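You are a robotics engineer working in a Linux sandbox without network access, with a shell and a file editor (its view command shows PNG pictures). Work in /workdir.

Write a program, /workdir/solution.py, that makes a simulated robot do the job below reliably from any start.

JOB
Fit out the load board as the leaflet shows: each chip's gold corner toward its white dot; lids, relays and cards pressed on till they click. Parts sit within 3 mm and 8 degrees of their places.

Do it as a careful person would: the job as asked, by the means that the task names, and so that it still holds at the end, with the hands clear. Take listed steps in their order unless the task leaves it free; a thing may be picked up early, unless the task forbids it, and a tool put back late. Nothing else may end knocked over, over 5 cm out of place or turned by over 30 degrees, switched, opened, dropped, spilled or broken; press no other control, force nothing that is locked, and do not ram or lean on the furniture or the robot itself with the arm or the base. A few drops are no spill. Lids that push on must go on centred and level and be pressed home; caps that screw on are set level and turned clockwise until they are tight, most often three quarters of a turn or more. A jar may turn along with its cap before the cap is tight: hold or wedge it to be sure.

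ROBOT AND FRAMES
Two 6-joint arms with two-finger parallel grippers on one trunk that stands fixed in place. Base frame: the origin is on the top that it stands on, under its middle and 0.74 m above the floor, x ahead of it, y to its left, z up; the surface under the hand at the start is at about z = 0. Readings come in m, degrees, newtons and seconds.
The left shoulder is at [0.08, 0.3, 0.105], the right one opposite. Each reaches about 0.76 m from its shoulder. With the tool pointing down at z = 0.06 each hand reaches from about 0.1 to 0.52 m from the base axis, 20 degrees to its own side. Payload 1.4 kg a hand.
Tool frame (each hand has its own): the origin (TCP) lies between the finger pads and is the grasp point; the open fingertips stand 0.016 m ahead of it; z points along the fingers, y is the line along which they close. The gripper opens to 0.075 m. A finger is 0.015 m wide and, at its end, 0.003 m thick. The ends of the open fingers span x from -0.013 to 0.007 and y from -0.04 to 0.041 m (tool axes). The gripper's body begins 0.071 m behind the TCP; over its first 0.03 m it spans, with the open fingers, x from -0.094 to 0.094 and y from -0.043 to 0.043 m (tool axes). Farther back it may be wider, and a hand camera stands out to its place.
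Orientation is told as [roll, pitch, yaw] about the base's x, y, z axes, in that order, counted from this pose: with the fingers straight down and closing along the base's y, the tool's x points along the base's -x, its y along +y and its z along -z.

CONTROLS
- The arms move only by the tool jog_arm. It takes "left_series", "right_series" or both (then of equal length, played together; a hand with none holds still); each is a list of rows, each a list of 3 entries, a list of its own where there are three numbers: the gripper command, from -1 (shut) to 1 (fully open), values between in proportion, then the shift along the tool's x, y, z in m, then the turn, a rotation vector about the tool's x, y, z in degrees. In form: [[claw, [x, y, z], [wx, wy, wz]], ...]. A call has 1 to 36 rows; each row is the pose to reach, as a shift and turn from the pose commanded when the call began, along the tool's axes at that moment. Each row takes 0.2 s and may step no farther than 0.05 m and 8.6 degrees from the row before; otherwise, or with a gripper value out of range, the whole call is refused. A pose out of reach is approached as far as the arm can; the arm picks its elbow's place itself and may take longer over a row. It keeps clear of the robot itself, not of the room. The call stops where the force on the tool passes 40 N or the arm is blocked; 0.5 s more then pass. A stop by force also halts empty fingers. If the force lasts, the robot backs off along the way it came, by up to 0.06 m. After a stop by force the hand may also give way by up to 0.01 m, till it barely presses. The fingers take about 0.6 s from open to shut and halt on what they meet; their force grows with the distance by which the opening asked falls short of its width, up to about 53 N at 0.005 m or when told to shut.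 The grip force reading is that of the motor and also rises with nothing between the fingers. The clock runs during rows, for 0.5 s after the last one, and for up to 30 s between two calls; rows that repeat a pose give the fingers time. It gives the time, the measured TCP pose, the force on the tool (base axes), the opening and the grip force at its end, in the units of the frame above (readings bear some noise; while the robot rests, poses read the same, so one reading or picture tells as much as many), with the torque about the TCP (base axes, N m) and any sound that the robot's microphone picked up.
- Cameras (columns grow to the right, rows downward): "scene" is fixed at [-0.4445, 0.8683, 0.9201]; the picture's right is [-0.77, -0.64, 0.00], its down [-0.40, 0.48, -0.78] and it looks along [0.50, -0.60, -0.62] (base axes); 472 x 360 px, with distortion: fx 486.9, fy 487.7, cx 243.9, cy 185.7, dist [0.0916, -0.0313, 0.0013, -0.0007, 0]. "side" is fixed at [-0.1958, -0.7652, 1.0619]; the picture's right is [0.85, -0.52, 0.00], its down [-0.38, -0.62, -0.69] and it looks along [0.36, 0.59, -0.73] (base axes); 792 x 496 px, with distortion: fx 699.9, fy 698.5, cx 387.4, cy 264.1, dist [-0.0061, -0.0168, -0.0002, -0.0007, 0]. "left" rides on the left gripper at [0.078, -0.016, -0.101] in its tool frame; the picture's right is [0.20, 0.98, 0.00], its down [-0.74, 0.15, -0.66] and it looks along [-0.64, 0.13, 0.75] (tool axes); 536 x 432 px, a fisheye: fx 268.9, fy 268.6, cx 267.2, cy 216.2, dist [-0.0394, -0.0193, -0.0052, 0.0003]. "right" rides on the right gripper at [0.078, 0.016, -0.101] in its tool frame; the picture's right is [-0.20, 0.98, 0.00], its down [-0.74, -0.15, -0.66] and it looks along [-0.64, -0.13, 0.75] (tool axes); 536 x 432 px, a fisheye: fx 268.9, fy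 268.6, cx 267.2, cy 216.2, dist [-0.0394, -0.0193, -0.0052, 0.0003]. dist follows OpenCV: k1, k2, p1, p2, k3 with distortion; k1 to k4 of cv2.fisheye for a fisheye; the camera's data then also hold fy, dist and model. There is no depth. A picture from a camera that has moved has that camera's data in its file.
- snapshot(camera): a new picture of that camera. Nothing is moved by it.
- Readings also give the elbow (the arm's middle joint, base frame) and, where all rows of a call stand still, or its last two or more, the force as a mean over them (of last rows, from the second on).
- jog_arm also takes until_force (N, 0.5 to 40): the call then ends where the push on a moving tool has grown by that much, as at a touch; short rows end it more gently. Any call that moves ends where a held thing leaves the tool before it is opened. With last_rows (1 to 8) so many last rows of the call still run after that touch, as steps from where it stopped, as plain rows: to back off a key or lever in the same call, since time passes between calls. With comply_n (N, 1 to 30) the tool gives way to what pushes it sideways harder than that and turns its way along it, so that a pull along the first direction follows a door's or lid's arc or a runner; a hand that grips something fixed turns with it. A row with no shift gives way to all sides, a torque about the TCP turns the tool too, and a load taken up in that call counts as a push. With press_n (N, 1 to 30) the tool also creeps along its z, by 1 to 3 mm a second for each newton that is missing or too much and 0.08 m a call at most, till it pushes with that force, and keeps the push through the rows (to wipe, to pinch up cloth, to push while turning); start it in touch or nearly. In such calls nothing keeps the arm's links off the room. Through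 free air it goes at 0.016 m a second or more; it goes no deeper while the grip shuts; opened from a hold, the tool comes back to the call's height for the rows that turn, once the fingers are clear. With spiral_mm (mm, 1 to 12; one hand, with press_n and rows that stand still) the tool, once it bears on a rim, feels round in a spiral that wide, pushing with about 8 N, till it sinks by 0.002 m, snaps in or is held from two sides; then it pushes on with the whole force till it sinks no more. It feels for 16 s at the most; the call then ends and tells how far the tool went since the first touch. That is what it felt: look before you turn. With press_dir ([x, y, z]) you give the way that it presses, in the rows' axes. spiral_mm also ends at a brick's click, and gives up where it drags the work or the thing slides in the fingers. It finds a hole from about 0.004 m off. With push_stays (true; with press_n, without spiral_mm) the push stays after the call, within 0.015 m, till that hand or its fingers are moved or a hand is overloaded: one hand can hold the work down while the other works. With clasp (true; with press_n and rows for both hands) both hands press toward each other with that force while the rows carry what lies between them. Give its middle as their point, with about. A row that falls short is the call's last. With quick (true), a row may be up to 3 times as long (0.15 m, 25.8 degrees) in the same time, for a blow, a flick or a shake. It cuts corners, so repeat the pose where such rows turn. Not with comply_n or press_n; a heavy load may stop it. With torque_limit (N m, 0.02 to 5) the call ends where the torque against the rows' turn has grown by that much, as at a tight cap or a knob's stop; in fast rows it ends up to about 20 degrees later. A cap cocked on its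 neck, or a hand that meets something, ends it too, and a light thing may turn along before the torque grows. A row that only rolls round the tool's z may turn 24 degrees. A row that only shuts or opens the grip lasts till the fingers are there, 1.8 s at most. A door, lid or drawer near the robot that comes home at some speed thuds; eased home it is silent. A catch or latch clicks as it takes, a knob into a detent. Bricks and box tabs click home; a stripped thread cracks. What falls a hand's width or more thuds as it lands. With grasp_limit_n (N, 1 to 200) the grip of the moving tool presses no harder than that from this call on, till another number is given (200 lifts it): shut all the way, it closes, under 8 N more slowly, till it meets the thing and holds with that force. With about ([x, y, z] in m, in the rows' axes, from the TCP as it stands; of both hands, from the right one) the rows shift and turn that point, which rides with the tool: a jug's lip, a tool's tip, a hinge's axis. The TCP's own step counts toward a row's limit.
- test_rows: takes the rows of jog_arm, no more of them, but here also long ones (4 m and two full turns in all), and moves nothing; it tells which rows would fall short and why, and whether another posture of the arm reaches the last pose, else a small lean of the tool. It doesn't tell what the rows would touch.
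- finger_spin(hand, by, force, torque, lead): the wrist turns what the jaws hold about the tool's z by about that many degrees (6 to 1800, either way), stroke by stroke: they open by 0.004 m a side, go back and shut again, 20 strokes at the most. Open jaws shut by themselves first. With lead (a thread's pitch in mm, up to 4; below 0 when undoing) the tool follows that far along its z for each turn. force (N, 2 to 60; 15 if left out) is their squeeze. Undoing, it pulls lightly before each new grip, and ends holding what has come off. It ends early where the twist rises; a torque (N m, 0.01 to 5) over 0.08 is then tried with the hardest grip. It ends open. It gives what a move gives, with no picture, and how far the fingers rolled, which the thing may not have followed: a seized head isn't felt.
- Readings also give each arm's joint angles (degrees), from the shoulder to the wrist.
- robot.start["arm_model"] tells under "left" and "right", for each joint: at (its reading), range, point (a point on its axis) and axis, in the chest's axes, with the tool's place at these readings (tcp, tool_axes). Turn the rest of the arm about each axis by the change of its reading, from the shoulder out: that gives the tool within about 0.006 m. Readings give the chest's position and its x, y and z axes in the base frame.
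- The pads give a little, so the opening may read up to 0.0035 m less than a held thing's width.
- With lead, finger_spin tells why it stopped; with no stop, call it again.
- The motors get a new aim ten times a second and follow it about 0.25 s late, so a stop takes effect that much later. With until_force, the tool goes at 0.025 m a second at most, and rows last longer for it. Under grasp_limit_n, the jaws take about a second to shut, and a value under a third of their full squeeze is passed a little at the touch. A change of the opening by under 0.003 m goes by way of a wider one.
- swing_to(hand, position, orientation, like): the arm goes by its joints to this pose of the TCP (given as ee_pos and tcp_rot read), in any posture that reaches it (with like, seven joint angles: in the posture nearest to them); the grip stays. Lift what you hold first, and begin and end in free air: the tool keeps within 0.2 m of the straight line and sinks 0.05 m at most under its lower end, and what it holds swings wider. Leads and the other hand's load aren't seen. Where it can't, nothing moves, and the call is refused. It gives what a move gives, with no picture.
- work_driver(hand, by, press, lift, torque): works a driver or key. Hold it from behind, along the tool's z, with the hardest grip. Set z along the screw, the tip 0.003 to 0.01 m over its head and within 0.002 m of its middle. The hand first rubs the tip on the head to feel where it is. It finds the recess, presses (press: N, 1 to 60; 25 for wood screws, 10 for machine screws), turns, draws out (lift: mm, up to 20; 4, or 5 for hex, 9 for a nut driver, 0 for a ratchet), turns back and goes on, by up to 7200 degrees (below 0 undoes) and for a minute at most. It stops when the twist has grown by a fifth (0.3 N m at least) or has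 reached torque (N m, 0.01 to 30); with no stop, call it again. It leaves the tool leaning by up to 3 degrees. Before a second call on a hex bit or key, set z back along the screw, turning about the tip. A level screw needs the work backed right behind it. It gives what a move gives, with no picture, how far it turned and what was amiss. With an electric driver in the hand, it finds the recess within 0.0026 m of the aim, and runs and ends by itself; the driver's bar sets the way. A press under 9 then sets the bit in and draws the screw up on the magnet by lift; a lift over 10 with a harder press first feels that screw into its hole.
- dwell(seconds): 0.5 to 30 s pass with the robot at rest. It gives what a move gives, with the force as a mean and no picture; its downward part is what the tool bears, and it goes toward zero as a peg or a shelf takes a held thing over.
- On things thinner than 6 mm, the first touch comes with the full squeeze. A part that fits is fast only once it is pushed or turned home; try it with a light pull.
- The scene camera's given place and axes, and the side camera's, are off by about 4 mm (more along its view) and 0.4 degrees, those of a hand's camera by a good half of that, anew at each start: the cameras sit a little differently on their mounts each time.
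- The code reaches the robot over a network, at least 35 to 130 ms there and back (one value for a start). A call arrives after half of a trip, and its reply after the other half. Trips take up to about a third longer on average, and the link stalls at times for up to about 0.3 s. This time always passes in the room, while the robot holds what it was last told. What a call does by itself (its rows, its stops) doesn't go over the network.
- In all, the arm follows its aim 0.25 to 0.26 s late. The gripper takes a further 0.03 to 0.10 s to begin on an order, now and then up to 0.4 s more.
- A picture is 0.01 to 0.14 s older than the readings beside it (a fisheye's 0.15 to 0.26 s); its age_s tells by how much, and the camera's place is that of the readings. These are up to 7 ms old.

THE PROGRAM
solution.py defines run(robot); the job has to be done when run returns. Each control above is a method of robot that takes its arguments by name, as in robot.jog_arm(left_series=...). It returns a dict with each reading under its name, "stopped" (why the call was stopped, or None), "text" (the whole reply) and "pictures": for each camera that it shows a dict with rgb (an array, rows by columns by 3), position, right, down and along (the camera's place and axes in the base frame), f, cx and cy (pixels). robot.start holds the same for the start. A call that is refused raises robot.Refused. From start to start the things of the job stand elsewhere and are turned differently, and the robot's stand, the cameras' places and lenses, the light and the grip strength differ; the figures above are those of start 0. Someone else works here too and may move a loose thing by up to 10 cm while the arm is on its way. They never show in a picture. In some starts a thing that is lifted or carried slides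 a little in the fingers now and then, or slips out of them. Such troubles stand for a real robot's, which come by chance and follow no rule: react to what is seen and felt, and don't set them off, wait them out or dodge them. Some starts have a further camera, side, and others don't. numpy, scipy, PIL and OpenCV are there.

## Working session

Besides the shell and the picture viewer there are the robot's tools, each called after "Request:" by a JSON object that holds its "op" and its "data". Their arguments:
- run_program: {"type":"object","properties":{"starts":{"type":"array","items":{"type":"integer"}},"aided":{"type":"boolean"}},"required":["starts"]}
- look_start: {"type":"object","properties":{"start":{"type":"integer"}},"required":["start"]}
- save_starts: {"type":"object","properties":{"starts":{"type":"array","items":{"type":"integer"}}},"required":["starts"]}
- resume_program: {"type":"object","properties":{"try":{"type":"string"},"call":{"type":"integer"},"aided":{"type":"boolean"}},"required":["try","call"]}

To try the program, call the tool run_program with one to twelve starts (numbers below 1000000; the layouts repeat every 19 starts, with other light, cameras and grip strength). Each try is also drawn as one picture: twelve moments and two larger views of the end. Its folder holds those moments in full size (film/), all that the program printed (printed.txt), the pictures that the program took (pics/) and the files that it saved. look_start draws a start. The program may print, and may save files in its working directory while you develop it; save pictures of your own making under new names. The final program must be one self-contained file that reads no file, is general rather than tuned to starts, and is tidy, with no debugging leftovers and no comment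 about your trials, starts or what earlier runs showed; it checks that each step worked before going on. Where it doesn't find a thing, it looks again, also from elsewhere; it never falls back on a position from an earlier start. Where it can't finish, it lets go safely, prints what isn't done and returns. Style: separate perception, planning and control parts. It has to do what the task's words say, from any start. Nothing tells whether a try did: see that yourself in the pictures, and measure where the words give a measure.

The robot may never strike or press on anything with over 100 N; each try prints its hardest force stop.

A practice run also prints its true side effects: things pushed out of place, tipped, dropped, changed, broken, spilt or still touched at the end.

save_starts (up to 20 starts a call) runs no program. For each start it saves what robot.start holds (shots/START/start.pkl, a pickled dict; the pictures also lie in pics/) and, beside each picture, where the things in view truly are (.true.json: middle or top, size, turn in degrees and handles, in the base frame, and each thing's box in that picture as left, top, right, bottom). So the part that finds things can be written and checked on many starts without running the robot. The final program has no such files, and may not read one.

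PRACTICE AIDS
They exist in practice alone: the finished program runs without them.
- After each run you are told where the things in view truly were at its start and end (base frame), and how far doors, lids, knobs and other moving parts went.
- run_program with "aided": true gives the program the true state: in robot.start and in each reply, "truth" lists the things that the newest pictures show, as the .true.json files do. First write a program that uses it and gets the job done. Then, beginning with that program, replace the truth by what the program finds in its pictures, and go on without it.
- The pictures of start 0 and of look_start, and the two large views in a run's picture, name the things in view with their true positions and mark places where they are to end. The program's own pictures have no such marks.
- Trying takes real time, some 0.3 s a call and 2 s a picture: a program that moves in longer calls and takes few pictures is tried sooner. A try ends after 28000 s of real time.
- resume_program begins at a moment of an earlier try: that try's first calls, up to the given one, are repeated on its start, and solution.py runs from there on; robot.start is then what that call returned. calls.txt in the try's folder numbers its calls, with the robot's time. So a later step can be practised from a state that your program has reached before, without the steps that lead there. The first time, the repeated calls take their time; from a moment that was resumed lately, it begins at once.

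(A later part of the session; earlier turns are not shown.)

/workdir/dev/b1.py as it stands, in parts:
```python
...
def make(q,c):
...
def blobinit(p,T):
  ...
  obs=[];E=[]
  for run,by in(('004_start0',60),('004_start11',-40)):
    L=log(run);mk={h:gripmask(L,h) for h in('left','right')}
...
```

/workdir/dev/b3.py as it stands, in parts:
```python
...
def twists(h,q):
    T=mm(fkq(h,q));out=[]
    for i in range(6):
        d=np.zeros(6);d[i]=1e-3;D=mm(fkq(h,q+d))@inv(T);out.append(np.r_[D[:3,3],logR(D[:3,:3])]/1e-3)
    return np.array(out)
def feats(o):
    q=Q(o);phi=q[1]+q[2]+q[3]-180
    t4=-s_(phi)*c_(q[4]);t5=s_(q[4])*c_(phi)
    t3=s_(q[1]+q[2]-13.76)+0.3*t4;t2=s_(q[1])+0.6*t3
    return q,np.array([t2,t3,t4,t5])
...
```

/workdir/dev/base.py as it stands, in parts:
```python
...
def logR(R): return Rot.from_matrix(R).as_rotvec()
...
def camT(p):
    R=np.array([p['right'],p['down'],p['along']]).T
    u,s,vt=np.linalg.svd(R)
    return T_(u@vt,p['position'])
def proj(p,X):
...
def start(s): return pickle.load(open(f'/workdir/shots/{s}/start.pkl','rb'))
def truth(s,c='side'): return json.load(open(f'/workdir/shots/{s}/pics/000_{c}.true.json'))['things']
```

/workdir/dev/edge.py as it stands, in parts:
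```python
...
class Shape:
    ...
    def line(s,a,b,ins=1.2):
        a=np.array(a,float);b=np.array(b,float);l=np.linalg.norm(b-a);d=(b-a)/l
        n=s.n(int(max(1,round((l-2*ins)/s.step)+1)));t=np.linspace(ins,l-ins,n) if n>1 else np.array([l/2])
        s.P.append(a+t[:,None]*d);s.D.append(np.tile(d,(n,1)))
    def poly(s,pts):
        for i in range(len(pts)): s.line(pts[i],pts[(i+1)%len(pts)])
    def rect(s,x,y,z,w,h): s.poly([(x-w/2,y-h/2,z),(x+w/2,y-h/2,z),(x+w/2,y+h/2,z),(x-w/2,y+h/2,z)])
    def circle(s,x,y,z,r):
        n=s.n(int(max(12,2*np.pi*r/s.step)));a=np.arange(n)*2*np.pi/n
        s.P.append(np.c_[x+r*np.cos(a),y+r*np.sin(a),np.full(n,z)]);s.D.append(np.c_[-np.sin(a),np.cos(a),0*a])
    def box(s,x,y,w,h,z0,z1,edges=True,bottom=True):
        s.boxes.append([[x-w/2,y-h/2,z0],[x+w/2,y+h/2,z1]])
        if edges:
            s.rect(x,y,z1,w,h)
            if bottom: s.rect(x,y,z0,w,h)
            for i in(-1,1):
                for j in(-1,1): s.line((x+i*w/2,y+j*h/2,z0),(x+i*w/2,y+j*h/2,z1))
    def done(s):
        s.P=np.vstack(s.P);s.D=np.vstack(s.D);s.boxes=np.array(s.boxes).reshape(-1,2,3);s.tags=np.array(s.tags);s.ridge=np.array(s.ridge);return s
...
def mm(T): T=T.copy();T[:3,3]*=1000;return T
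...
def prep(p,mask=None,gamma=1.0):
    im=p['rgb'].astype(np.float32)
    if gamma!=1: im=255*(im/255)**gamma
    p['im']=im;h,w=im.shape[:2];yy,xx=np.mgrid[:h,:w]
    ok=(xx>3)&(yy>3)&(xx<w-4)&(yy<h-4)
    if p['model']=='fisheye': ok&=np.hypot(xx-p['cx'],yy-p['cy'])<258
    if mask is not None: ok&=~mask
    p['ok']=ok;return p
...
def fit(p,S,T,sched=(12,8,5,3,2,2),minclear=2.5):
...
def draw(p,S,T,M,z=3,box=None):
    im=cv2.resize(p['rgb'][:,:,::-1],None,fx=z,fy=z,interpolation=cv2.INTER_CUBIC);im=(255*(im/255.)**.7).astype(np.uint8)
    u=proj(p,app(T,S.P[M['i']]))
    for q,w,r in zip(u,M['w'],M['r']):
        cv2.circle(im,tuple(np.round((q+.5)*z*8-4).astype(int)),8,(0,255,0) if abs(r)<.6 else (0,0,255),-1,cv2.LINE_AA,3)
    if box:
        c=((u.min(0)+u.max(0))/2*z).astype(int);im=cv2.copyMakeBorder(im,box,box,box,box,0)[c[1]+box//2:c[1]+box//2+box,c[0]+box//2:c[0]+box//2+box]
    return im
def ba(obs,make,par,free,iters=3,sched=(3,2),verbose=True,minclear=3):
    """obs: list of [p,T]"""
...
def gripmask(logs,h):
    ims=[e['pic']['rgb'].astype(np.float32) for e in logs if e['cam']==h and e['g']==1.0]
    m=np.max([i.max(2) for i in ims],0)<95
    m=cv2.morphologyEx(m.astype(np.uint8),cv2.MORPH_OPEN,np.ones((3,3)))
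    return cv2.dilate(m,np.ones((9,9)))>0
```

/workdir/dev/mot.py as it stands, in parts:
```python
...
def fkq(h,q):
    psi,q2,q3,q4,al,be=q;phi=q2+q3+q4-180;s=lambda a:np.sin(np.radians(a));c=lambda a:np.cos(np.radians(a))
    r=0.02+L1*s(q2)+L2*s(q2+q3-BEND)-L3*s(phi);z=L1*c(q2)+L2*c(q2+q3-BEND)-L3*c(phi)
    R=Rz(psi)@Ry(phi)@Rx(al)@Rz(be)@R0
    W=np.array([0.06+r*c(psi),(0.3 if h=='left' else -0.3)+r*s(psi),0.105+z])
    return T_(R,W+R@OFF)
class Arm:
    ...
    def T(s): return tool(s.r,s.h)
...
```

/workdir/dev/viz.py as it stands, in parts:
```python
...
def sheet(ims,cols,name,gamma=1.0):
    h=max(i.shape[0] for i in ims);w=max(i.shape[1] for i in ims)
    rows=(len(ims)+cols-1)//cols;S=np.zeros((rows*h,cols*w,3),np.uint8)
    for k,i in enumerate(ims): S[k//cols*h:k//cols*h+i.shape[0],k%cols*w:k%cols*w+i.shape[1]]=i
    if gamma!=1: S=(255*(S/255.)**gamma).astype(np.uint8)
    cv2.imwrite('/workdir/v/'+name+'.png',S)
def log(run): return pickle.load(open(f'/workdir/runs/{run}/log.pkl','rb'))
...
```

```bash
cd /workdir/dev; cat > b4.py <<'EOF'
from b3 import *
def skew(v): return np.array([[0,-v[2],v[1]],[v[2],0,-v[0]],[-v[1],v[0],0]])
def Ad(T):
    A=np.zeros((6,6));A[:3,:3]=A[3:,3:]=T[:3,:3];A[:3,3:]=skew(T[:3,3])@T[:3,:3];return A
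def ex(x): return T_(rv(x[3:]),x[:3])
def lg(D): return np.r_[D[:3,3],logR(D[:3,:3])]
DATA={}
for s in (0,1,7,11,13,18):
    O=[o for o in pickle.load(open(f'cal{s}.pkl','rb')) if o['ok']>0.7 and o['n']>200]
    for o in O:
        o['q'],o['f']=feats(o);o['F']=mm(fkq(o['h'],o['q']));o['Fi']=inv(o['F'])@o['C'];o['tw']=twists(o['h'],o['q']).T
        o['W']=np.linalg.cholesky(np.linalg.inv(np.linalg.inv(o['H'])*0.6**2+np.diag([.3**2]*3+[np.radians(.08)**2]*3))).T
    DATA[s]=O
rad=np.r_[1,1,1,[np.pi/180]*3]
def run(name,A,sd,verbose=False,extra=None,esd=()):
  res=[];xs=[]
  for s,O in DATA.items():
    B=O[0]['C']@O[0]['T'];B=T_(p=[B[0,3],B[1,3],14]);nj=len(sd);ne=len(esd);n=6+nj+ne;y={h:np.zeros(n) for h in('left','right')}
    pr=1/np.r_[[2]*3,[.3]*3,sd,esd]
    for it in range(5):
        H=np.diag(np.r_[[1e-6]*4,pr**2,pr**2]);g=np.r_[[0]*4,-y['left']*pr**2,-y['right']*pr**2];r=[]
        for o in O:
            h=o['h'];a=A(o);E=extra(o) if extra else np.zeros((6,0))
            C=ex(E@y[h][6+nj:])@mm(fkq(h,o['q']+a@y[h][6:6+nj]))@o['Fi']@ex(y[h][:6]*rad)
            e=lg(inv(B)@C@o['T']);J=np.zeros((6,4+2*n));k=4 if h=='left' else 4+n
            J[:,:4]=-np.eye(6)[:,[0,1,2,5]];J[:,k:k+6]=Ad(inv(B)@C)*rad;J[:,k+6:k+n]=Ad(inv(B))@np.c_[o['tw']@a,E]
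            we=o['W']@e;w=1/(1+(we@we)/50) if it>1 else 1;WJ=o['W']@J;H+=w*WJ.T@WJ;g-=w*WJ.T@we;r.append(e/rad);o['e']=e/rad
        d=np.linalg.solve(H,g);B=B@ex(np.r_[d[:3],0,0,d[3]]);y['left']+=d[4:4+n];y['right']+=d[4+n:]
    r=np.array(r);res.append(r);xs+=list(y.values())
    if verbose: print(s,B[:3,3],np.degrees(logR(B[:3,:3]))[2].round(2),r.std(0))
  xs=np.array(xs);print(name,np.vstack(res).std(0));print('  mean',xs.mean(0));print('  sd  ',xs.std(0));return xs
I=np.eye(6)
if __name__=='__main__':
  run('offs',lambda o:I,[3]*6,True)
  run('offs+grav',lambda o:np.c_[I,I[:,1:5]*o['f']],[3]*10,True)
  gain=lambda o:I*(o['q']-[0,10,100,65,0,0])/57.3
  run('offs+gain',lambda o:np.c_[I,gain(o)],[3]*12,True)
  run('offs+grav+gain',lambda o:np.c_[I,I[:,1:5]*o['f'],gain(o)],[3]*16,True)
  run('offs+grav+base',lambda o:np.c_[I,I[:,1:5]*o['f']],[3]*10,True,lambda o:Ad(T_(p=[60,300 if o['h']=='left' else -300,0]))[:,:5]*rad[:5],[3,3,3,.5,.5])
EOF
time python3 b4.py
```

```text
0 [281.87  78.61   8.14] 0.52 [0.77 0.68 0.63 0.19 0.20 0.14]
1 [292.48 -26.48  12.22] -0.58 [0.74 0.84 0.68 0.22 0.21 0.14]
7 [277.87  75.71  14.51] -0.82 [0.80 0.89 0.72 0.25 0.17 0.14]
11 [301.39 -24.62  10.93] 0.34 [0.85 0.68 0.83 0.19 0.15 0.15]
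13 [287.13 -79.34  14.11] -1.16 [0.83 0.77 0.61 0.18 0.25 0.16]
18 [282.75 -34.07  21.19] -1.38 [0.92 0.58 0.73 0.15 0.22 0.17]
offs [0.82 0.75 0.70 0.20 0.21 0.15]
  mean [ 0.54  0.41 -2.21 -0.09  0.08 -0.14 -0.36  0.29  0.39  0.14 -0.39 -0.15]
  sd   [1.93 1.16 2.45 0.13 0.23 0.18 0.94 0.39 0.54 2.23 1.71 2.24]
0 [282.50  79.83  10.93] 0.72 [0.67 0.61 0.48 0.17 0.19 0.14]
1 [292.63 -27.19  11.04] -0.56 [0.60 0.70 0.60 0.20 0.23 0.12]
7 [277.78  77.21  14.22] -0.6 [0.84 0.71 0.64 0.22 0.14 0.13]
11 [301.96 -24.50   9.64] 0.37 [0.84 0.69 0.85 0.18 0.16 0.15]
13 [286.67 -79.85  15.00] -1.13 [0.77 0.55 0.58 0.17 0.21 0.16]
18 [281.04 -32.96  20.01] -1.23 [0.70 0.51 0.50 0.15 0.19 0.16]
offs+grav [0.75 0.63 0.62 0.18 0.19 0.14]
  mean [ 0.68 -0.33 -1.24 -0.09  0.06 -0.10 -0.28 -0.04 -0.70  0.30 -0.42 -0.07  0.28  0.89  0.45 -0.10]
  sd   [1.84 1.19 2.61 0.14 0.19 0.15 0.94 0.80 1.32 2.29 1.73 2.29 0.30 0.90 0.33 0.37]
0 [283.23  80.11  15.18] 0.79 [0.65 0.55 0.50 0.18 0.20 0.13]
1 [294.18 -26.38  18.08] -0.5 [0.52 0.61 0.62 0.17 0.21 0.15]
7 [279.04  78.09  16.28] -0.56 [0.69 0.64 0.66 0.23 0.15 0.16]
11 [303.13 -25.15  11.13] 0.33 [0.71 0.54 0.87 0.19 0.16 0.14]
13 [286.76 -79.65  18.47] -1.15 [0.74 0.58 0.58 0.18 0.21 0.16]
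18 [281.23 -32.49  23.26] -1.13 [0.66 0.52 0.50 0.15 0.19 0.15]
offs+gain [0.67 0.58 0.63 0.19 0.19 0.15]
  mean [ 0.75  0.31 -1.96 -0.10  0.05 -0.07 -0.21  0.35 -0.57  1.00 -0.42 -0.04 -0.36 -0.00 -0.12 -0.60 -0.09 -0.00]
  sd   [1.82 1.07 2.78 0.14 0.23 0.20 1.08 0.71 0.69 2.40 1.73 2.32 0.22 0.27 0.18 0.20 0.35 0.06]
0 [283.39  80.30  12.80] 0.82 [0.61 0.55 0.48 0.17 0.19 0.13]
1 [293.80 -26.91  15.11] -0.49 [0.50 0.62 0.56 0.17 0.20 0.14]
7 [278.44  78.08  12.06] -0.6 [0.68 0.61 0.61 0.21 0.12 0.15]
11 [302.75 -24.84  10.47] 0.27 [0.69 0.53 0.84 0.18 0.15 0.14]
13 [286.44 -80.07  14.92] -1.2 [0.70 0.52 0.55 0.17 0.21 0.16]
18 [281.28 -32.69  21.29] -1.17 [0.62 0.50 0.48 0.15 0.18 0.14]
offs+grav+gain [0.64 0.56 0.60 0.17 0.18 0.15]
  mean [ 0.78  0.14 -1.72 -0.10  0.04 -0.06 -0.21 -0.16 -0.73  0.42 -0.42 -0.04  0.59  0.69  0.38 -0.13 -0.32 -0.41 -0.06 -0.08 -0.02 -0.00]
  sd   [1.77 0.99 2.72 0.14 0.21 0.17 1.11 1.22 1.67 2.17 1.73 2.30 1.19 1.17 0.76 3.60 0.22 1.03 0.24 0.52 3.69 0.06]
0 [281.28  78.72  13.64] 0.63 [0.64 0.52 0.38 0.12 0.13 0.13]
1 [289.94 -26.60  15.42] -0.46 [0.42 0.44 0.30 0.09 0.16 0.11]
7 [275.22  75.90  16.31] -0.56 [0.64 0.53 0.33 0.12 0.10 0.12]
11 [299.00 -24.41  14.12] 0.34 [0.60 0.39 0.34 0.08 0.15 0.14]
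13 [284.71 -78.55  15.01] -0.95 [0.69 0.48 0.36 0.12 0.18 0.14]
18 [279.83 -33.48  18.86] -1.09 [0.63 0.49 0.35 0.10 0.17 0.15]
offs+grav+base [0.61 0.48 0.34 0.11 0.15 0.13]
  mean [ 0.78 -0.02 -1.48 -0.12  0.06 -0.07 -0.24  0.03  0.56  0.48 -0.48 -0.02  0.42 -0.15  0.72 -0.42 -0.00  0.00  0.00 -0.04 -0.77]
  sd   [1.64 1.28 2.82 0.13 0.16 0.16 0.76 0.37 0.70 2.19 1.47 2.36 0.14 0.44 0.32 0.28 0.15 2.59 1.48 0.20 0.28]
real	0m9.131s
user	0m9.082s
sys	0m0.152s
```

```bash
cd /workdir/dev; cat > b5.py <<'EOF'
from b4 import *
for s in DATA:
    al=pickle.load(open(f'cal{s}.pkl','rb'));prev=None;k=0;dirs={}
    for o in al:
        h=o['h'];qc=ik(h,o['cmd'])
        if prev is None or prev[0]!=h: d=np.zeros(6);k=0
        elif np.allclose(prev[1],qc):
            T=o['cmd'].copy();T[:3,3]+=[[0,0,.012],[0,0,-.012],[.012,0,0],[-.012,0,0],[0,.012,0],[0,-.012,0]][k];k+=1
            q2=ik(h,T);dd=qc-q2 if q2 is not None else np.zeros(6);d=np.clip(d+np.clip(dd/.5,-2,2),-1,1)
        else: d=np.clip((qc-prev[1])/.5,-1,1);k=0
        prev=(h,qc);dirs[o['r']['time']]=d
    for o in DATA[s]: o['dir']=dirs[o['r']['time']];o['lag']=ik(o['h'],o['cmd'])-o['q']
base=lambda o:Ad(T_(p=[60,300 if o['h']=='left' else -300,0]))[:,:5]*rad[:5]
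bs=[3,3,3,.5,.5]
if __name__=='__main__':
  run('bl',lambda o:np.c_[I,I[:,1:5]*o['f'],I*o['dir']],[3]*10+[.3]*6,True,base,bs)
  run('bl nobase',lambda o:np.c_[I,I[:,1:5]*o['f'],I*o['dir']],[3]*10+[.3]*6,False)
  gain=lambda o:I*(o['q']-[0,10,100,65,0,0])/57.3
  run('bl gain',lambda o:np.c_[I,I[:,1:5]*o['f'],I*o['dir'],gain(o)],[3]*10+[.3]*6+[1]*6,False,base,bs)
  O=sum(DATA.values(),[]);D=np.array([o['dir'] for o in O]);Lg=np.array([o['lag'] for o in O])
  for j in range(6): print(j,'lag +',Lg[D[:,j]>.9,j].mean().round(2),Lg[D[:,j]>.9,j].std().round(2),'-',Lg[D[:,j]<-.9,j].mean().round(2),Lg[D[:,j]<-.9,j].std().round(2))
  par=pickle.load(open('b1.pkl','rb'))[0]
  for k in par: par[k]*=0.998
  par['fb']=-14;S=make(par,None);out=[]
  for s in range(19):
    p=prep(start(s)['pictures']['side']);c=[t for t in truth(s) if 'set-up' in t['name']][0]['centre'];C=mm(camT(p))
    T,M=fit(p,S,blobinit(p,inv(C)@T_(p=[c[0]*1000-10,c[1]*1000+230,14])),(3,2,2,2),1.5);B=C@T
    print(s,B[:3,3],np.degrees(logR(B[:3,:3])),(abs(M['r'])<.6).mean().round(2),B[:2,3]-np.array(c[:2])*1000)
EOF
time python3 b5.py
```

```text
0 [281.42  78.32  15.46] 0.59 [0.45 0.39 0.33 0.11 0.13 0.08]
1 [290.25 -26.87  15.97] -0.49 [0.34 0.38 0.27 0.08 0.15 0.08]
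7 [276.73  76.41  14.72] -0.51 [0.43 0.38 0.26 0.11 0.09 0.09]
11 [299.52 -24.74  13.40] 0.28 [0.45 0.33 0.26 0.08 0.12 0.11]
13 [285.48 -78.77  14.94] -0.99 [0.54 0.41 0.34 0.13 0.18 0.12]
18 [280.67 -33.98  18.28] -1.17 [0.37 0.33 0.27 0.09 0.15 0.10]
bl [0.44 0.37 0.29 0.10 0.14 0.10]
  mean [ 0.87 -0.04 -1.48 -0.13  0.04 -0.05 -0.24  0.33  0.07  0.52 -0.50 -0.01  0.33  0.08  0.63 -0.43 -0.10 -0.03 -0.02 -0.01 -0.03 -0.02 -0.00 -0.00  0.00 -0.01 -0.79]
  sd   [1.59 1.21 2.86 0.12 0.15 0.13 0.76 0.35 0.70 2.15 1.47 2.32 0.13 0.52 0.33 0.16 0.02 0.02 0.02 0.02 0.02 0.03 0.15 2.09 1.09 0.16 0.24]
bl nobase [0.56 0.50 0.57 0.17 0.18 0.12]
  mean [ 0.78 -0.14 -1.42 -0.10  0.04 -0.07 -0.28  0.16 -1.09  0.34 -0.44 -0.06  0.20  1.11  0.39 -0.07 -0.11 -0.02 -0.02 -0.01 -0.04 -0.00]
  sd   [1.77 1.16 2.67 0.12 0.18 0.14 0.91 0.74 1.29 2.21 1.73 2.28 0.28 0.89 0.31 0.28 0.02 0.03 0.03 0.02 0.05 0.03]
bl gain [0.42 0.35 0.28 0.10 0.14 0.09]
  mean [ 0.90  0.07 -1.62 -0.12  0.03 -0.05 -0.20 -0.06  0.19  0.80 -0.50 -0.01  0.67 -0.19  0.41 -0.83 -0.11 -0.03 -0.02 -0.01 -0.03 -0.01  0.06 -0.28 -0.02 -0.25  0.40 -0.02
 -0.00 -0.00  0.00 -0.01 -0.79]
  sd   [1.55 1.20 2.85 0.13 0.16 0.12 0.76 0.42 0.68 2.18 1.48 2.32 0.35 0.51 0.50 0.89 0.02 0.02 0.02 0.02 0.02 0.03 0.11 0.34 0.12 0.31 0.86 0.03 0.15 2.10 0.76 0.19 0.26]
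0 lag + 0.13 0.12 - -0.14 0.12
1 lag + 0.52 0.19 - -0.5 0.21
2 lag + 0.32 0.2 - -0.57 0.26
3 lag + 0.26 0.22 - -0.17 0.23
4 lag + 0.31 0.16 - -0.3 0.15
5 lag + 0.24 0.16 - -0.24 0.14
0 [301.25  82.65  -0.73] [ 0.53 -0.65  0.09] 0.65 [  4.25 240.65]
1 [291.37 -27.65  12.79] [1.03 0.11 0.29] 0.76 [ -5.63 230.35]
2 [ 286.71 -127.29   18.42] [-0.54 -0.16  0.08] 0.67 [-10.29 230.71]
3 [291.97 177.01  12.79] [-0.18 -0.76 -0.00] 0.67 [ -5.03 235.01]
4 [287.32 378.74  17.23] [-0.23 -0.35  0.18] 0.57 [ -9.68 236.74]
5 [296.48 277.44  19.29] [ 0.46 -0.82  0.21] 0.46 [ 20.48 225.44]
6 [291.26 180.75  12.89] [ 0.09 -0.54  0.12] 0.62 [ -5.74 238.75]
7 [287.70  76.61  14.61] [ 0.16 -0.21  0.13] 0.84 [-13.30 219.61]
8 [ 286.39 -130.59   14.94] [-0.16 -0.94 -0.25] 0.65 [-10.61 227.41]
9 [293.61 172.42  13.10] [-0.29 -1.36 -0.18] 0.71 [ -3.39 230.42]
10 [289.77 169.75  14.08] [0.20 0.02 0.15] 0.65 [ -7.23 227.75]
11 [288.03 -29.13  10.12] [-0.12 -0.37  0.20] 0.78 [ -8.97 228.87]
12 [236.83 226.98  17.08] [-0.00  0.39  0.10] 0.62 [-10.17 234.98]
13 [293.07 -71.73  11.85] [-0.06 -0.35  0.24] 0.72 [ -3.93 236.27]
14 [295.36 382.80   6.96] [ 0.84 -1.32 -0.05] 0.48 [ -1.64 240.80]
15 [288.30 176.33  16.16] [-0.96  2.73  0.09] 0.63 [ -8.70 234.33]
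16 [299.51 369.85  20.77] [-0.34 -0.96 -0.04] 0.59 [  2.51 227.85]
17 [289.24 377.33  19.10] [ 0.45 -0.12  0.20] 0.66 [  0.24 249.33]
18 [292.82 -28.37  14.81] [-0.45  0.20  0.07] 0.82 [ -4.18 229.63]
real	0m14.381s
user	0m13.821s
sys	0m0.336s
```

```bash
cd /workdir/dev; cat > b6.py <<'EOF'
from b5 import *
def piv(o,idx):
    p=o['F'][:3,3];w=o['tw'][3:][:,idx];return np.vstack([np.cross(p,w.T).T,w])
def toolrot(o): return Ad(o['F'])[:,3:]*rad[3]
A1=lambda o:np.c_[I,I[:,1:5]*o['f'],I[:,:1]*o['dir'][0]];s1=[3]*10+[.3]
if __name__=='__main__':
  run('piv',A1,s1,True,lambda o:piv(o,[0,1,4,5]),[3]*4)
  run('piv+base',A1,s1,True,lambda o:np.c_[piv(o,[0,1,4,5]),base(o)],[3]*4+bs)
  xs=run('base wide',A1,s1,True,base,[20,20,20,1,1]);print(xs[:,6:])
  def links(o):
    q=o['q'];R=Rz(q[0]);phi=q[1]+q[2]+q[3]-180
    v=[R@[1,0,0],R@[0,1,0],R@Ry(q[1])@[0,0,1],R@Ry(q[1]+q[2]-13.76)@[0,0,1],R@Ry(phi)@[0,0,1],R@Ry(phi)@[1,0,0]]
    return np.vstack([np.array(v).T,np.zeros((3,6))])
  run('links',A1,s1,True,lambda o:np.c_[base(o),links(o)],[20,20,20,1,1]+[3]*6)
EOF
time python3 b6.py
```

```text
0 [281.51  79.29  13.47] 0.58 [0.59 0.48 0.47 0.17 0.15 0.09]
1 [290.61 -26.64  13.14] -0.53 [0.47 0.53 0.45 0.15 0.17 0.12]
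7 [277.47  75.66  13.91] -0.7 [0.53 0.46 0.64 0.19 0.11 0.12]
11 [300.12 -25.66  11.35] 0.17 [0.59 0.46 0.71 0.16 0.12 0.13]
13 [285.68 -79.40  16.27] -1.13 [0.59 0.38 0.52 0.17 0.20 0.15]
18 [280.75 -32.26  20.12] -1.17 [0.49 0.43 0.47 0.14 0.16 0.13]
piv [0.55 0.46 0.56 0.17 0.16 0.12]
  mean [ 0.45  0.43 -1.88 -0.10  0.03 -0.05 -0.28  0.08  0.35  0.51 -0.43 -0.40  0.17 -0.19  0.59 -0.14 -0.10 -0.04 -0.13 -0.00  0.38]
  sd   [1.22 1.21 2.63 0.11 0.17 0.12 0.87 0.63 1.27 2.22 1.41 2.91 0.25 1.16 0.39 0.31 0.02 0.31 0.33 0.54 1.57]
0 [281.52  78.49  14.65] 0.64 [0.47 0.38 0.34 0.11 0.14 0.08]
1 [290.24 -26.76  15.30] -0.48 [0.36 0.39 0.24 0.09 0.14 0.09]
7 [276.72  75.92  14.30] -0.58 [0.44 0.39 0.31 0.12 0.10 0.09]
11 [299.54 -25.40  12.80] 0.22 [0.47 0.34 0.29 0.08 0.12 0.11]
13 [285.20 -79.15  15.22] -1.12 [0.58 0.40 0.34 0.13 0.17 0.12]
18 [280.58 -33.89  18.20] -1.14 [0.36 0.38 0.34 0.10 0.16 0.11]
piv+base [0.46 0.38 0.31 0.11 0.14 0.10]
  mean [ 0.47 -0.02 -1.41 -0.13  0.03 -0.04 -0.26  0.38  0.20  0.49 -0.48 -0.55  0.28 -0.01  0.65 -0.47 -0.10 -0.02 -0.02 -0.01  0.56  0.00 -0.00  0.00  0.00 -0.79]
  sd   [1.17 1.22 2.81 0.12 0.15 0.13 0.78 0.48 0.88 2.12 1.51 2.40 0.17 0.79 0.33 0.20 0.02 0.11 0.22 0.16 1.13 0.15 2.12 1.09 0.17 0.23]
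0 [282.28  75.83  15.20] -0.07 [0.48 0.38 0.36 0.11 0.14 0.08]
1 [290.38 -25.46  15.72] -0.16 [0.36 0.39 0.29 0.09 0.15 0.09]
7 [276.10  77.14  14.88] -0.29 [0.45 0.40 0.32 0.12 0.10 0.09]
11 [299.37 -25.77  13.29] 0.11 [0.46 0.34 0.31 0.08 0.13 0.11]
13 [286.17 -75.86  14.97] -0.26 [0.59 0.42 0.37 0.12 0.18 0.12]
18 [280.77 -32.68  18.18] -0.77 [0.37 0.38 0.35 0.10 0.16 0.11]
base wide [0.46 0.39 0.34 0.11 0.14 0.10]
  mean [ 0.85 -0.06 -1.45 -0.13  0.04 -0.05 -0.10  0.37  0.13  0.50 -0.49 -0.01  0.30  0.04  0.65 -0.50 -0.10  0.00  0.00  0.00  0.00 -0.81]
  sd   [1.59 1.20 2.84 0.12 0.15 0.14 0.37 0.39 0.68 2.16 1.47 2.34 0.16 0.49 0.31 0.19 0.02 2.59 2.21 1.13 0.20 0.25]
[[ 0.33  0.13  1.03  2.33 -1.31 -5.37  0.40 -0.83  1.01 -0.48 -0.11  3.57 -2.21 -1.73 -0.21 -0.61]
 [ 0.51  0.07 -0.03  0.66 -1.95 -0.59  0.27  0.18  0.62 -0.25 -0.14 -3.57  2.21  1.73 -0.28 -0.40]
 [-0.54  0.47 -0.41 -0.69  1.50 -1.77  0.24  0.25  0.55 -0.74 -0.06 -1.83 -2.52 -1.59 -0.21 -1.08]
 [ 0.11  0.42  1.48 -0.76 -0.95  0.43  0.39 -0.81  0.96 -0.23 -0.07  1.83  2.52  1.59  0.23 -0.90]
 [-0.51  0.31  0.28  1.90  1.01 -2.62  0.40  0.31  0.36 -0.41 -0.10 -1.31 -1.48 -0.75  0.04 -1.22]
 [ 0.20  1.33 -0.44  3.86 -1.39  0.45 -0.15  0.35  0.57 -0.55 -0.12  1.31  1.48  0.75  0.05 -0.59]
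 [-0.15  0.18  0.94 -2.89  1.15  1.29  0.35 -0.25  0.42 -0.41 -0.09  0.67 -2.73  0.06  0.01 -1.07]
 [ 0.31  0.69 -0.33 -2.84 -1.28  1.40  0.41  0.36  0.22 -0.91 -0.09 -0.67  2.73 -0.06  0.32 -1.03]
 [-0.64  0.55 -0.57 -1.18  1.82  1.97  0.39  0.72  0.36 -0.45 -0.08 -4.17  0.10  1.24 -0.27 -0.86]
 [-0.34  0.50  0.44  1.80  0.25  0.74  0.16 -0.42  1.09 -0.67 -0.09  4.17 -0.10 -1.24  0.07 -0.80]
 [-0.33 -0.31 -0.74  0.38 -2.45  4.24  0.43  0.63  0.44 -0.58 -0.13 -2.13  2.87  0.20  0.25 -0.70]
 [-0.17  0.13 -0.03  3.49 -2.23 -0.30  0.27 -0.01  1.19 -0.32 -0.09  2.13 -2.87 -0.20 -0.00 -0.49]]
0 [282.41  75.87  14.46] -0.07 [0.45 0.39 0.35 0.11 0.13 0.08]
1 [290.51 -25.67  16.77] -0.18 [0.35 0.35 0.27 0.09 0.13 0.09]
7 [276.15  77.23  15.20] -0.31 [0.43 0.40 0.31 0.12 0.10 0.09]
11 [299.28 -25.94  12.78] 0.11 [0.46 0.33 0.30 0.08 0.13 0.11]
13 [286.53 -75.68  15.35] -0.31 [0.54 0.37 0.34 0.12 0.17 0.12]
18 [280.37 -32.36  16.86] -0.73 [0.36 0.35 0.34 0.10 0.16 0.11]
links [0.44 0.37 0.32 0.11 0.14 0.10]
  mean [ 0.83 -0.12 -1.43 -0.13  0.04 -0.06 -0.11  0.34  0.84  0.48 -0.50 -0.02  0.32 -0.63  0.88 -0.50 -0.10  0.00  0.00  0.00  0.01 -0.82  0.60  0.12 -0.21  0.41  0.15 -0.78]
  sd   [1.57 1.33 2.65 0.12 0.14 0.14 0.38 0.41 1.49 2.16 1.47 2.34 0.13 1.50 0.58 0.20 0.02 2.65 2.20 1.55 0.24 0.26 1.46 0.49 0.62 0.64 1.09 1.54]
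real	0m12.298s
user	0m11.845s
sys	0m0.120s
```

```bash
cd /workdir/dev; cat > p1.py <<'EOF'
from b6 import *
xs=run('base wide',A1,s1,False,base,[20,20,20,1,1])
BY={0:70,1:-30,7:76,11:-30,13:-80,18:-30}
def ccam(s,e):
    h=e['cam'];y=xs[2*list(DATA).index(s)+(h=='right')];o=dict(h=h,r=e['r'],dir=np.zeros(6));o['q'],o['f']=feats(o)
    return ex(base(o)@y[17:])@mm(fkq(h,o['q']+A1(o)@y[6:17]))@inv(mm(fkq(h,o['q'])))@mm(camT(e['pic']))@ex(y[:6]*rad)
ALL=[]
for r,s in [('004_start0',0),('004_start11',11)]+[(f'005_start{s}',s) for s in DATA]:
    L=log(r);mk={h:gripmask(L,h) for h in('left','right')}
    o=DATA[s][0];B=ccam(s,dict(cam=o['h'],r=o['r'],pic=dict(position=o['C'][:3,3]/1000,right=o['C'][:3,0],down=o['C'][:3,1],along=o['C'][:3,2])))@o['T']
    for e in L:
        if e['g']!=1: continue
        C=T_(p=[290,BY[s],14.5])@inv(B)@ccam(s,e)
        ALL.append(dict(s=s,h=e['cam'],pic=e['pic'],C=C,mask=mk[e['cam']],truth=e['truth'],tag=e['tag'],r=e['r']))
pickle.dump(ALL,open('all.pkl','wb'))
EOF
python3 p1.py >/dev/null
cat > p2.py <<'EOF'
from edge import *
import sys
np.set_printoptions(precision=2,suppress=True,linewidth=170,floatmode='fixed')
ALL=pickle.load(open('all.pkl','rb'))
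def O(q): return type('o',(),q)
def block(q,c):
    g=O(q);S=Shape(c);S.step=1.5;S.box(0,0,g.l,g.w,0,g.h);S.box(0,0,g.b,g.b,g.h,g.bh)
    for s in(-1,1): S.circle(s*g.hx,0,g.h,g.hr)
    return S.done()
def lid(q,c):
    g=O(q);S=Shape(c);S.step=1.5;S.box(0,0,g.l,g.w,0,g.h);S.circle(0,0,g.h,g.r)
    for s in(-1,1): S.circle(s*g.hx,0,g.h,g.hr)
    return S.done()
def nest(q,c):
    g=O(q);S=Shape(c);S.step=1.5;L,W=g.l/2,g.w/2;S.box(0,0,g.l,g.w,0,g.f,edges=False);S.rect(0,0,0,g.l,g.w);S.rect(0,0,g.f,g.win,g.win)
    for s in(-1,1):
        S.circle(s*g.hx,0,g.h,g.hr);S.box(s*(L+g.p)/2,0,L-g.p,g.w,0,g.h,edges=False)
        o=[(L,W),(g.c,W),(g.c,g.p),(g.p,g.p),(g.p,-g.p),(g.c,-g.p),(g.c,-W),(L,-W)]
        S.poly([(s*x,y,g.h) for x,y in o])
        for k in range(1,6): S.line((s*o[k][0],o[k][1],g.f),(s*o[k+1][0],o[k+1][1],g.f))
        S.line((-g.c,s*W,g.f),(g.c,s*W,g.f))
        for t in(-1,1):
            S.box(s*(g.c+g.p)/2,t*(g.p+W)/2,g.p-g.c+.5,W-g.p,0,g.h,edges=False);S.line((s*L,t*W,0),(s*L,t*W,g.h))
            for y in(W,g.p): S.line((s*g.c,t*y,g.f),(s*g.c,t*y,g.h))
    return S.done()
def chip(q,c):
    g=O(q);S=Shape(c);S.step=1.5;S.box(0,0,g.l,g.l,0,g.h);S.rect(g.lx,g.ly,g.h,g.lw,g.lh)
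    S.poly([(-g.t0,-g.t0,g.h),(g.t1,-g.t0,g.h),(-g.t0,g.t1,g.h)])
    return S.done()
def relay(q,c):
    g=O(q);S=Shape(c);S.step=1.5;S.box(0,0,g.l,g.w,g.z,g.h);S.box(0,0,g.pl,g.pw,0,g.z)
    return S.done()
def card(q,c):
    g=O(q);S=Shape(c);S.step=1.5;S.box(0,0,g.hw,g.l,g.hz,g.h);S.box(0,0,g.t,g.pl,0,g.hz)
    for s in(-1,1):
        for t in(-1,1): S.box(s*(g.t/2+g.ct/2),t*g.cy,g.ct,g.cw,g.cz-g.ch/2,g.cz+g.ch/2)
    return S.done()
P=dict(block=(block,'contact block',dict(l=56,w=42,h=8,b=19,bh=16,hx=21,hr=2.8),17),
 lid=(lid,'socket lid',dict(l=56,w=42,h=9,r=9,hx=21,hr=2.8),9),
 nest=(nest,'chip nest',dict(l=56,w=42,h=13,f=6,win=21,p=14,c=10,hx=21,hr=2.8),13),
 chip=(chip,'set-up chip',dict(l=27,h=5,lx=2,ly=5,lw=19,lh=9,t0=12.5,t1=-1),5),
 relay=(relay,'relay',dict(l=21,w=16,h=30,z=7,pl=14,pw=8),30),
 card=(card,'card',dict(l=56,pl=54,h=47,hz=37,hw=12,t=2,ct=1.5,cy=12,cw=12,ch=12,cz=22),47))
def gather(name,S,H,dmax,n):
    out=[]
    for e in ALL:
        for t in e['truth']:
            if name not in t['name'] or t['tilt'] not in(0,82): continue
            c=np.array(t['centre'])*1000;X=app(inv(e['C']),c);u=proj(e['pic'],X).astype(int);d=np.linalg.norm(X)
            r=int(269*25/d)
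            if d>dmax or X[2]<0 or np.hypot(*(u-[267,216]))>258-r or not r<u[1]<300 or e['mask'][u[1]-r:u[1]+r,u[0]-r:u[0]+r].mean()>.05: continue
            out.append((d,e,t,c))
    out.sort(key=lambda x:x[0]);obs=[];seen=set()
    for d,e,t,c in out:
        key=(e['s'],tuple(c),tuple((e['C'][:3,3]/15).round()))
        if key in seen: continue
        seen.add(key);p=prep(dict(e['pic']),e['mask']);best=None
        Rs=[Rz(t['yaw'])] if t['tilt']==0 else [Rz(y)@Ry(82) for y in range(0,360,15)]
        for R in Rs:
            T=inv(e['C'])@T_(R,c-R@[0,0,H/2]);T,M=fit(p,S,T,(6,4,3) if len(Rs)>1 else (8,5,3,2))
            if M is None: continue
            W=e['C']@T;sc=(abs(M['r'])<.7).mean()-(np.degrees(np.linalg.norm(logR(W[:3,:3]@R.T)))>12)
            if best is None or sc>best[0]: best=(sc,T)
        if best and best[0]>0.45: obs.append([p,best[1],e,t])
        if len(obs)>=n: break
    return obs
if __name__=='__main__':
  for k in sys.argv[1:]:
    mk,name,par,H=P[k];obs=gather(name,mk(par,None),H,230,30);o2=[o[:2] for o in obs]
    Ms=ba(o2,mk,par,[x for x in par if x!='l'],7,(3,2),False);S=mk(par,None)
    W=np.array([np.r_[app(o[2]['C']@a[1],[0,0,H/2])-np.array(o[3]['centre'])*1000,np.degrees((o[2]['C']@a[1])[:2,2])] for o,a in zip(obs,o2)])
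    print(k,len(obs),np.median(W,0),W.std(0),np.mean([(abs(M['r'])<.6).mean() for M in Ms]))
    sheet([draw(a[0],S,a[1],M,3,400) for a,M in list(zip(o2,Ms))[:24:3]],4,'m_'+k)
EOF
export OMP_NUM_THREADS=1 OPENBLAS_NUM_THREADS=1; time (python3 p2.py block lid nest chip & python3 p2.py relay card; wait); python3 -c "
import cv2,numpy as np
cv2.imwrite('../v/a.png',np.vstack([cv2.imread(f'../v/m_{k}.png')[:400] for k in ['block','lid','nest']]))
cv2.imwrite('../v/b.png',np.vstack([cv2.imread(f'../v/m_{k}.png')[:400] for k in ['chip','relay','card']]))"
```

```text
w=41.91±0.03, h=9.45±0.04, b=19.75±0.02, bh=16.16±0.05, hx=22.01±0.02, hr=2.72±0.01
block 17 [ 0.11 -2.80  1.07 -0.20  0.22] [0.88 2.67 1.74 2.22 2.98] 0.7613736110290376
w=41.32±0.08, h=8.23±0.04, r=9.27±0.02, hx=22.02±0.03, hr=2.76±0.02
lid 13 [ 0.22 -4.87  1.85  0.14  0.22] [1.29 1.51 2.05 2.86 2.14] 0.7832415118781832
w=41.82±0.06, h=12.37±0.04, f=3.36±0.04, win=21.65±0.04, p=14.01±0.02, c=10.45±0.03, hx=21.80±0.03, hr=2.75±0.02
nest 11 [-0.35 -4.36  1.54  0.04 -0.02] [1.09 1.00 3.30 2.57 2.82] 0.6568451917547086
h=6.12±0.05, lx=1.47±0.05, ly=4.24±0.02, lw=20.11±0.10, lh=8.93±0.03, t0=13.35±0.03, t1=-1.10±0.05
chip 18 [ 3.87 -4.06 -7.50  1.07 -0.43] [2.85 4.55 2.75 2.63 4.34] 0.8044837688805169
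w=15.80±0.04, h=27.99±2.12, z=5.62±2.12, pl=15.88±0.48, pw=8.00±0.42
relay 30 [ 0.91 -3.82  0.09 -0.74  0.11] [3.03 3.97 6.46 2.34 3.31] 0.7725383574601549
pl=56.01±0.08, h=46.36±0.08, hz=36.03±0.08, hw=10.32±0.09, t=3.17±0.12, ct=0.20±0.04, cy=12.07±0.02, cw=13.40±0.03, ch=11.29±0.03, cz=21.83±0.05
card 10 [ -0.22  -4.49   1.02 -48.42 -29.40] [ 1.65  2.60  2.93 18.60 25.36] 0.7829525059719495
real	0m30.672s
user	0m48.128s
sys	0m4.561s
```

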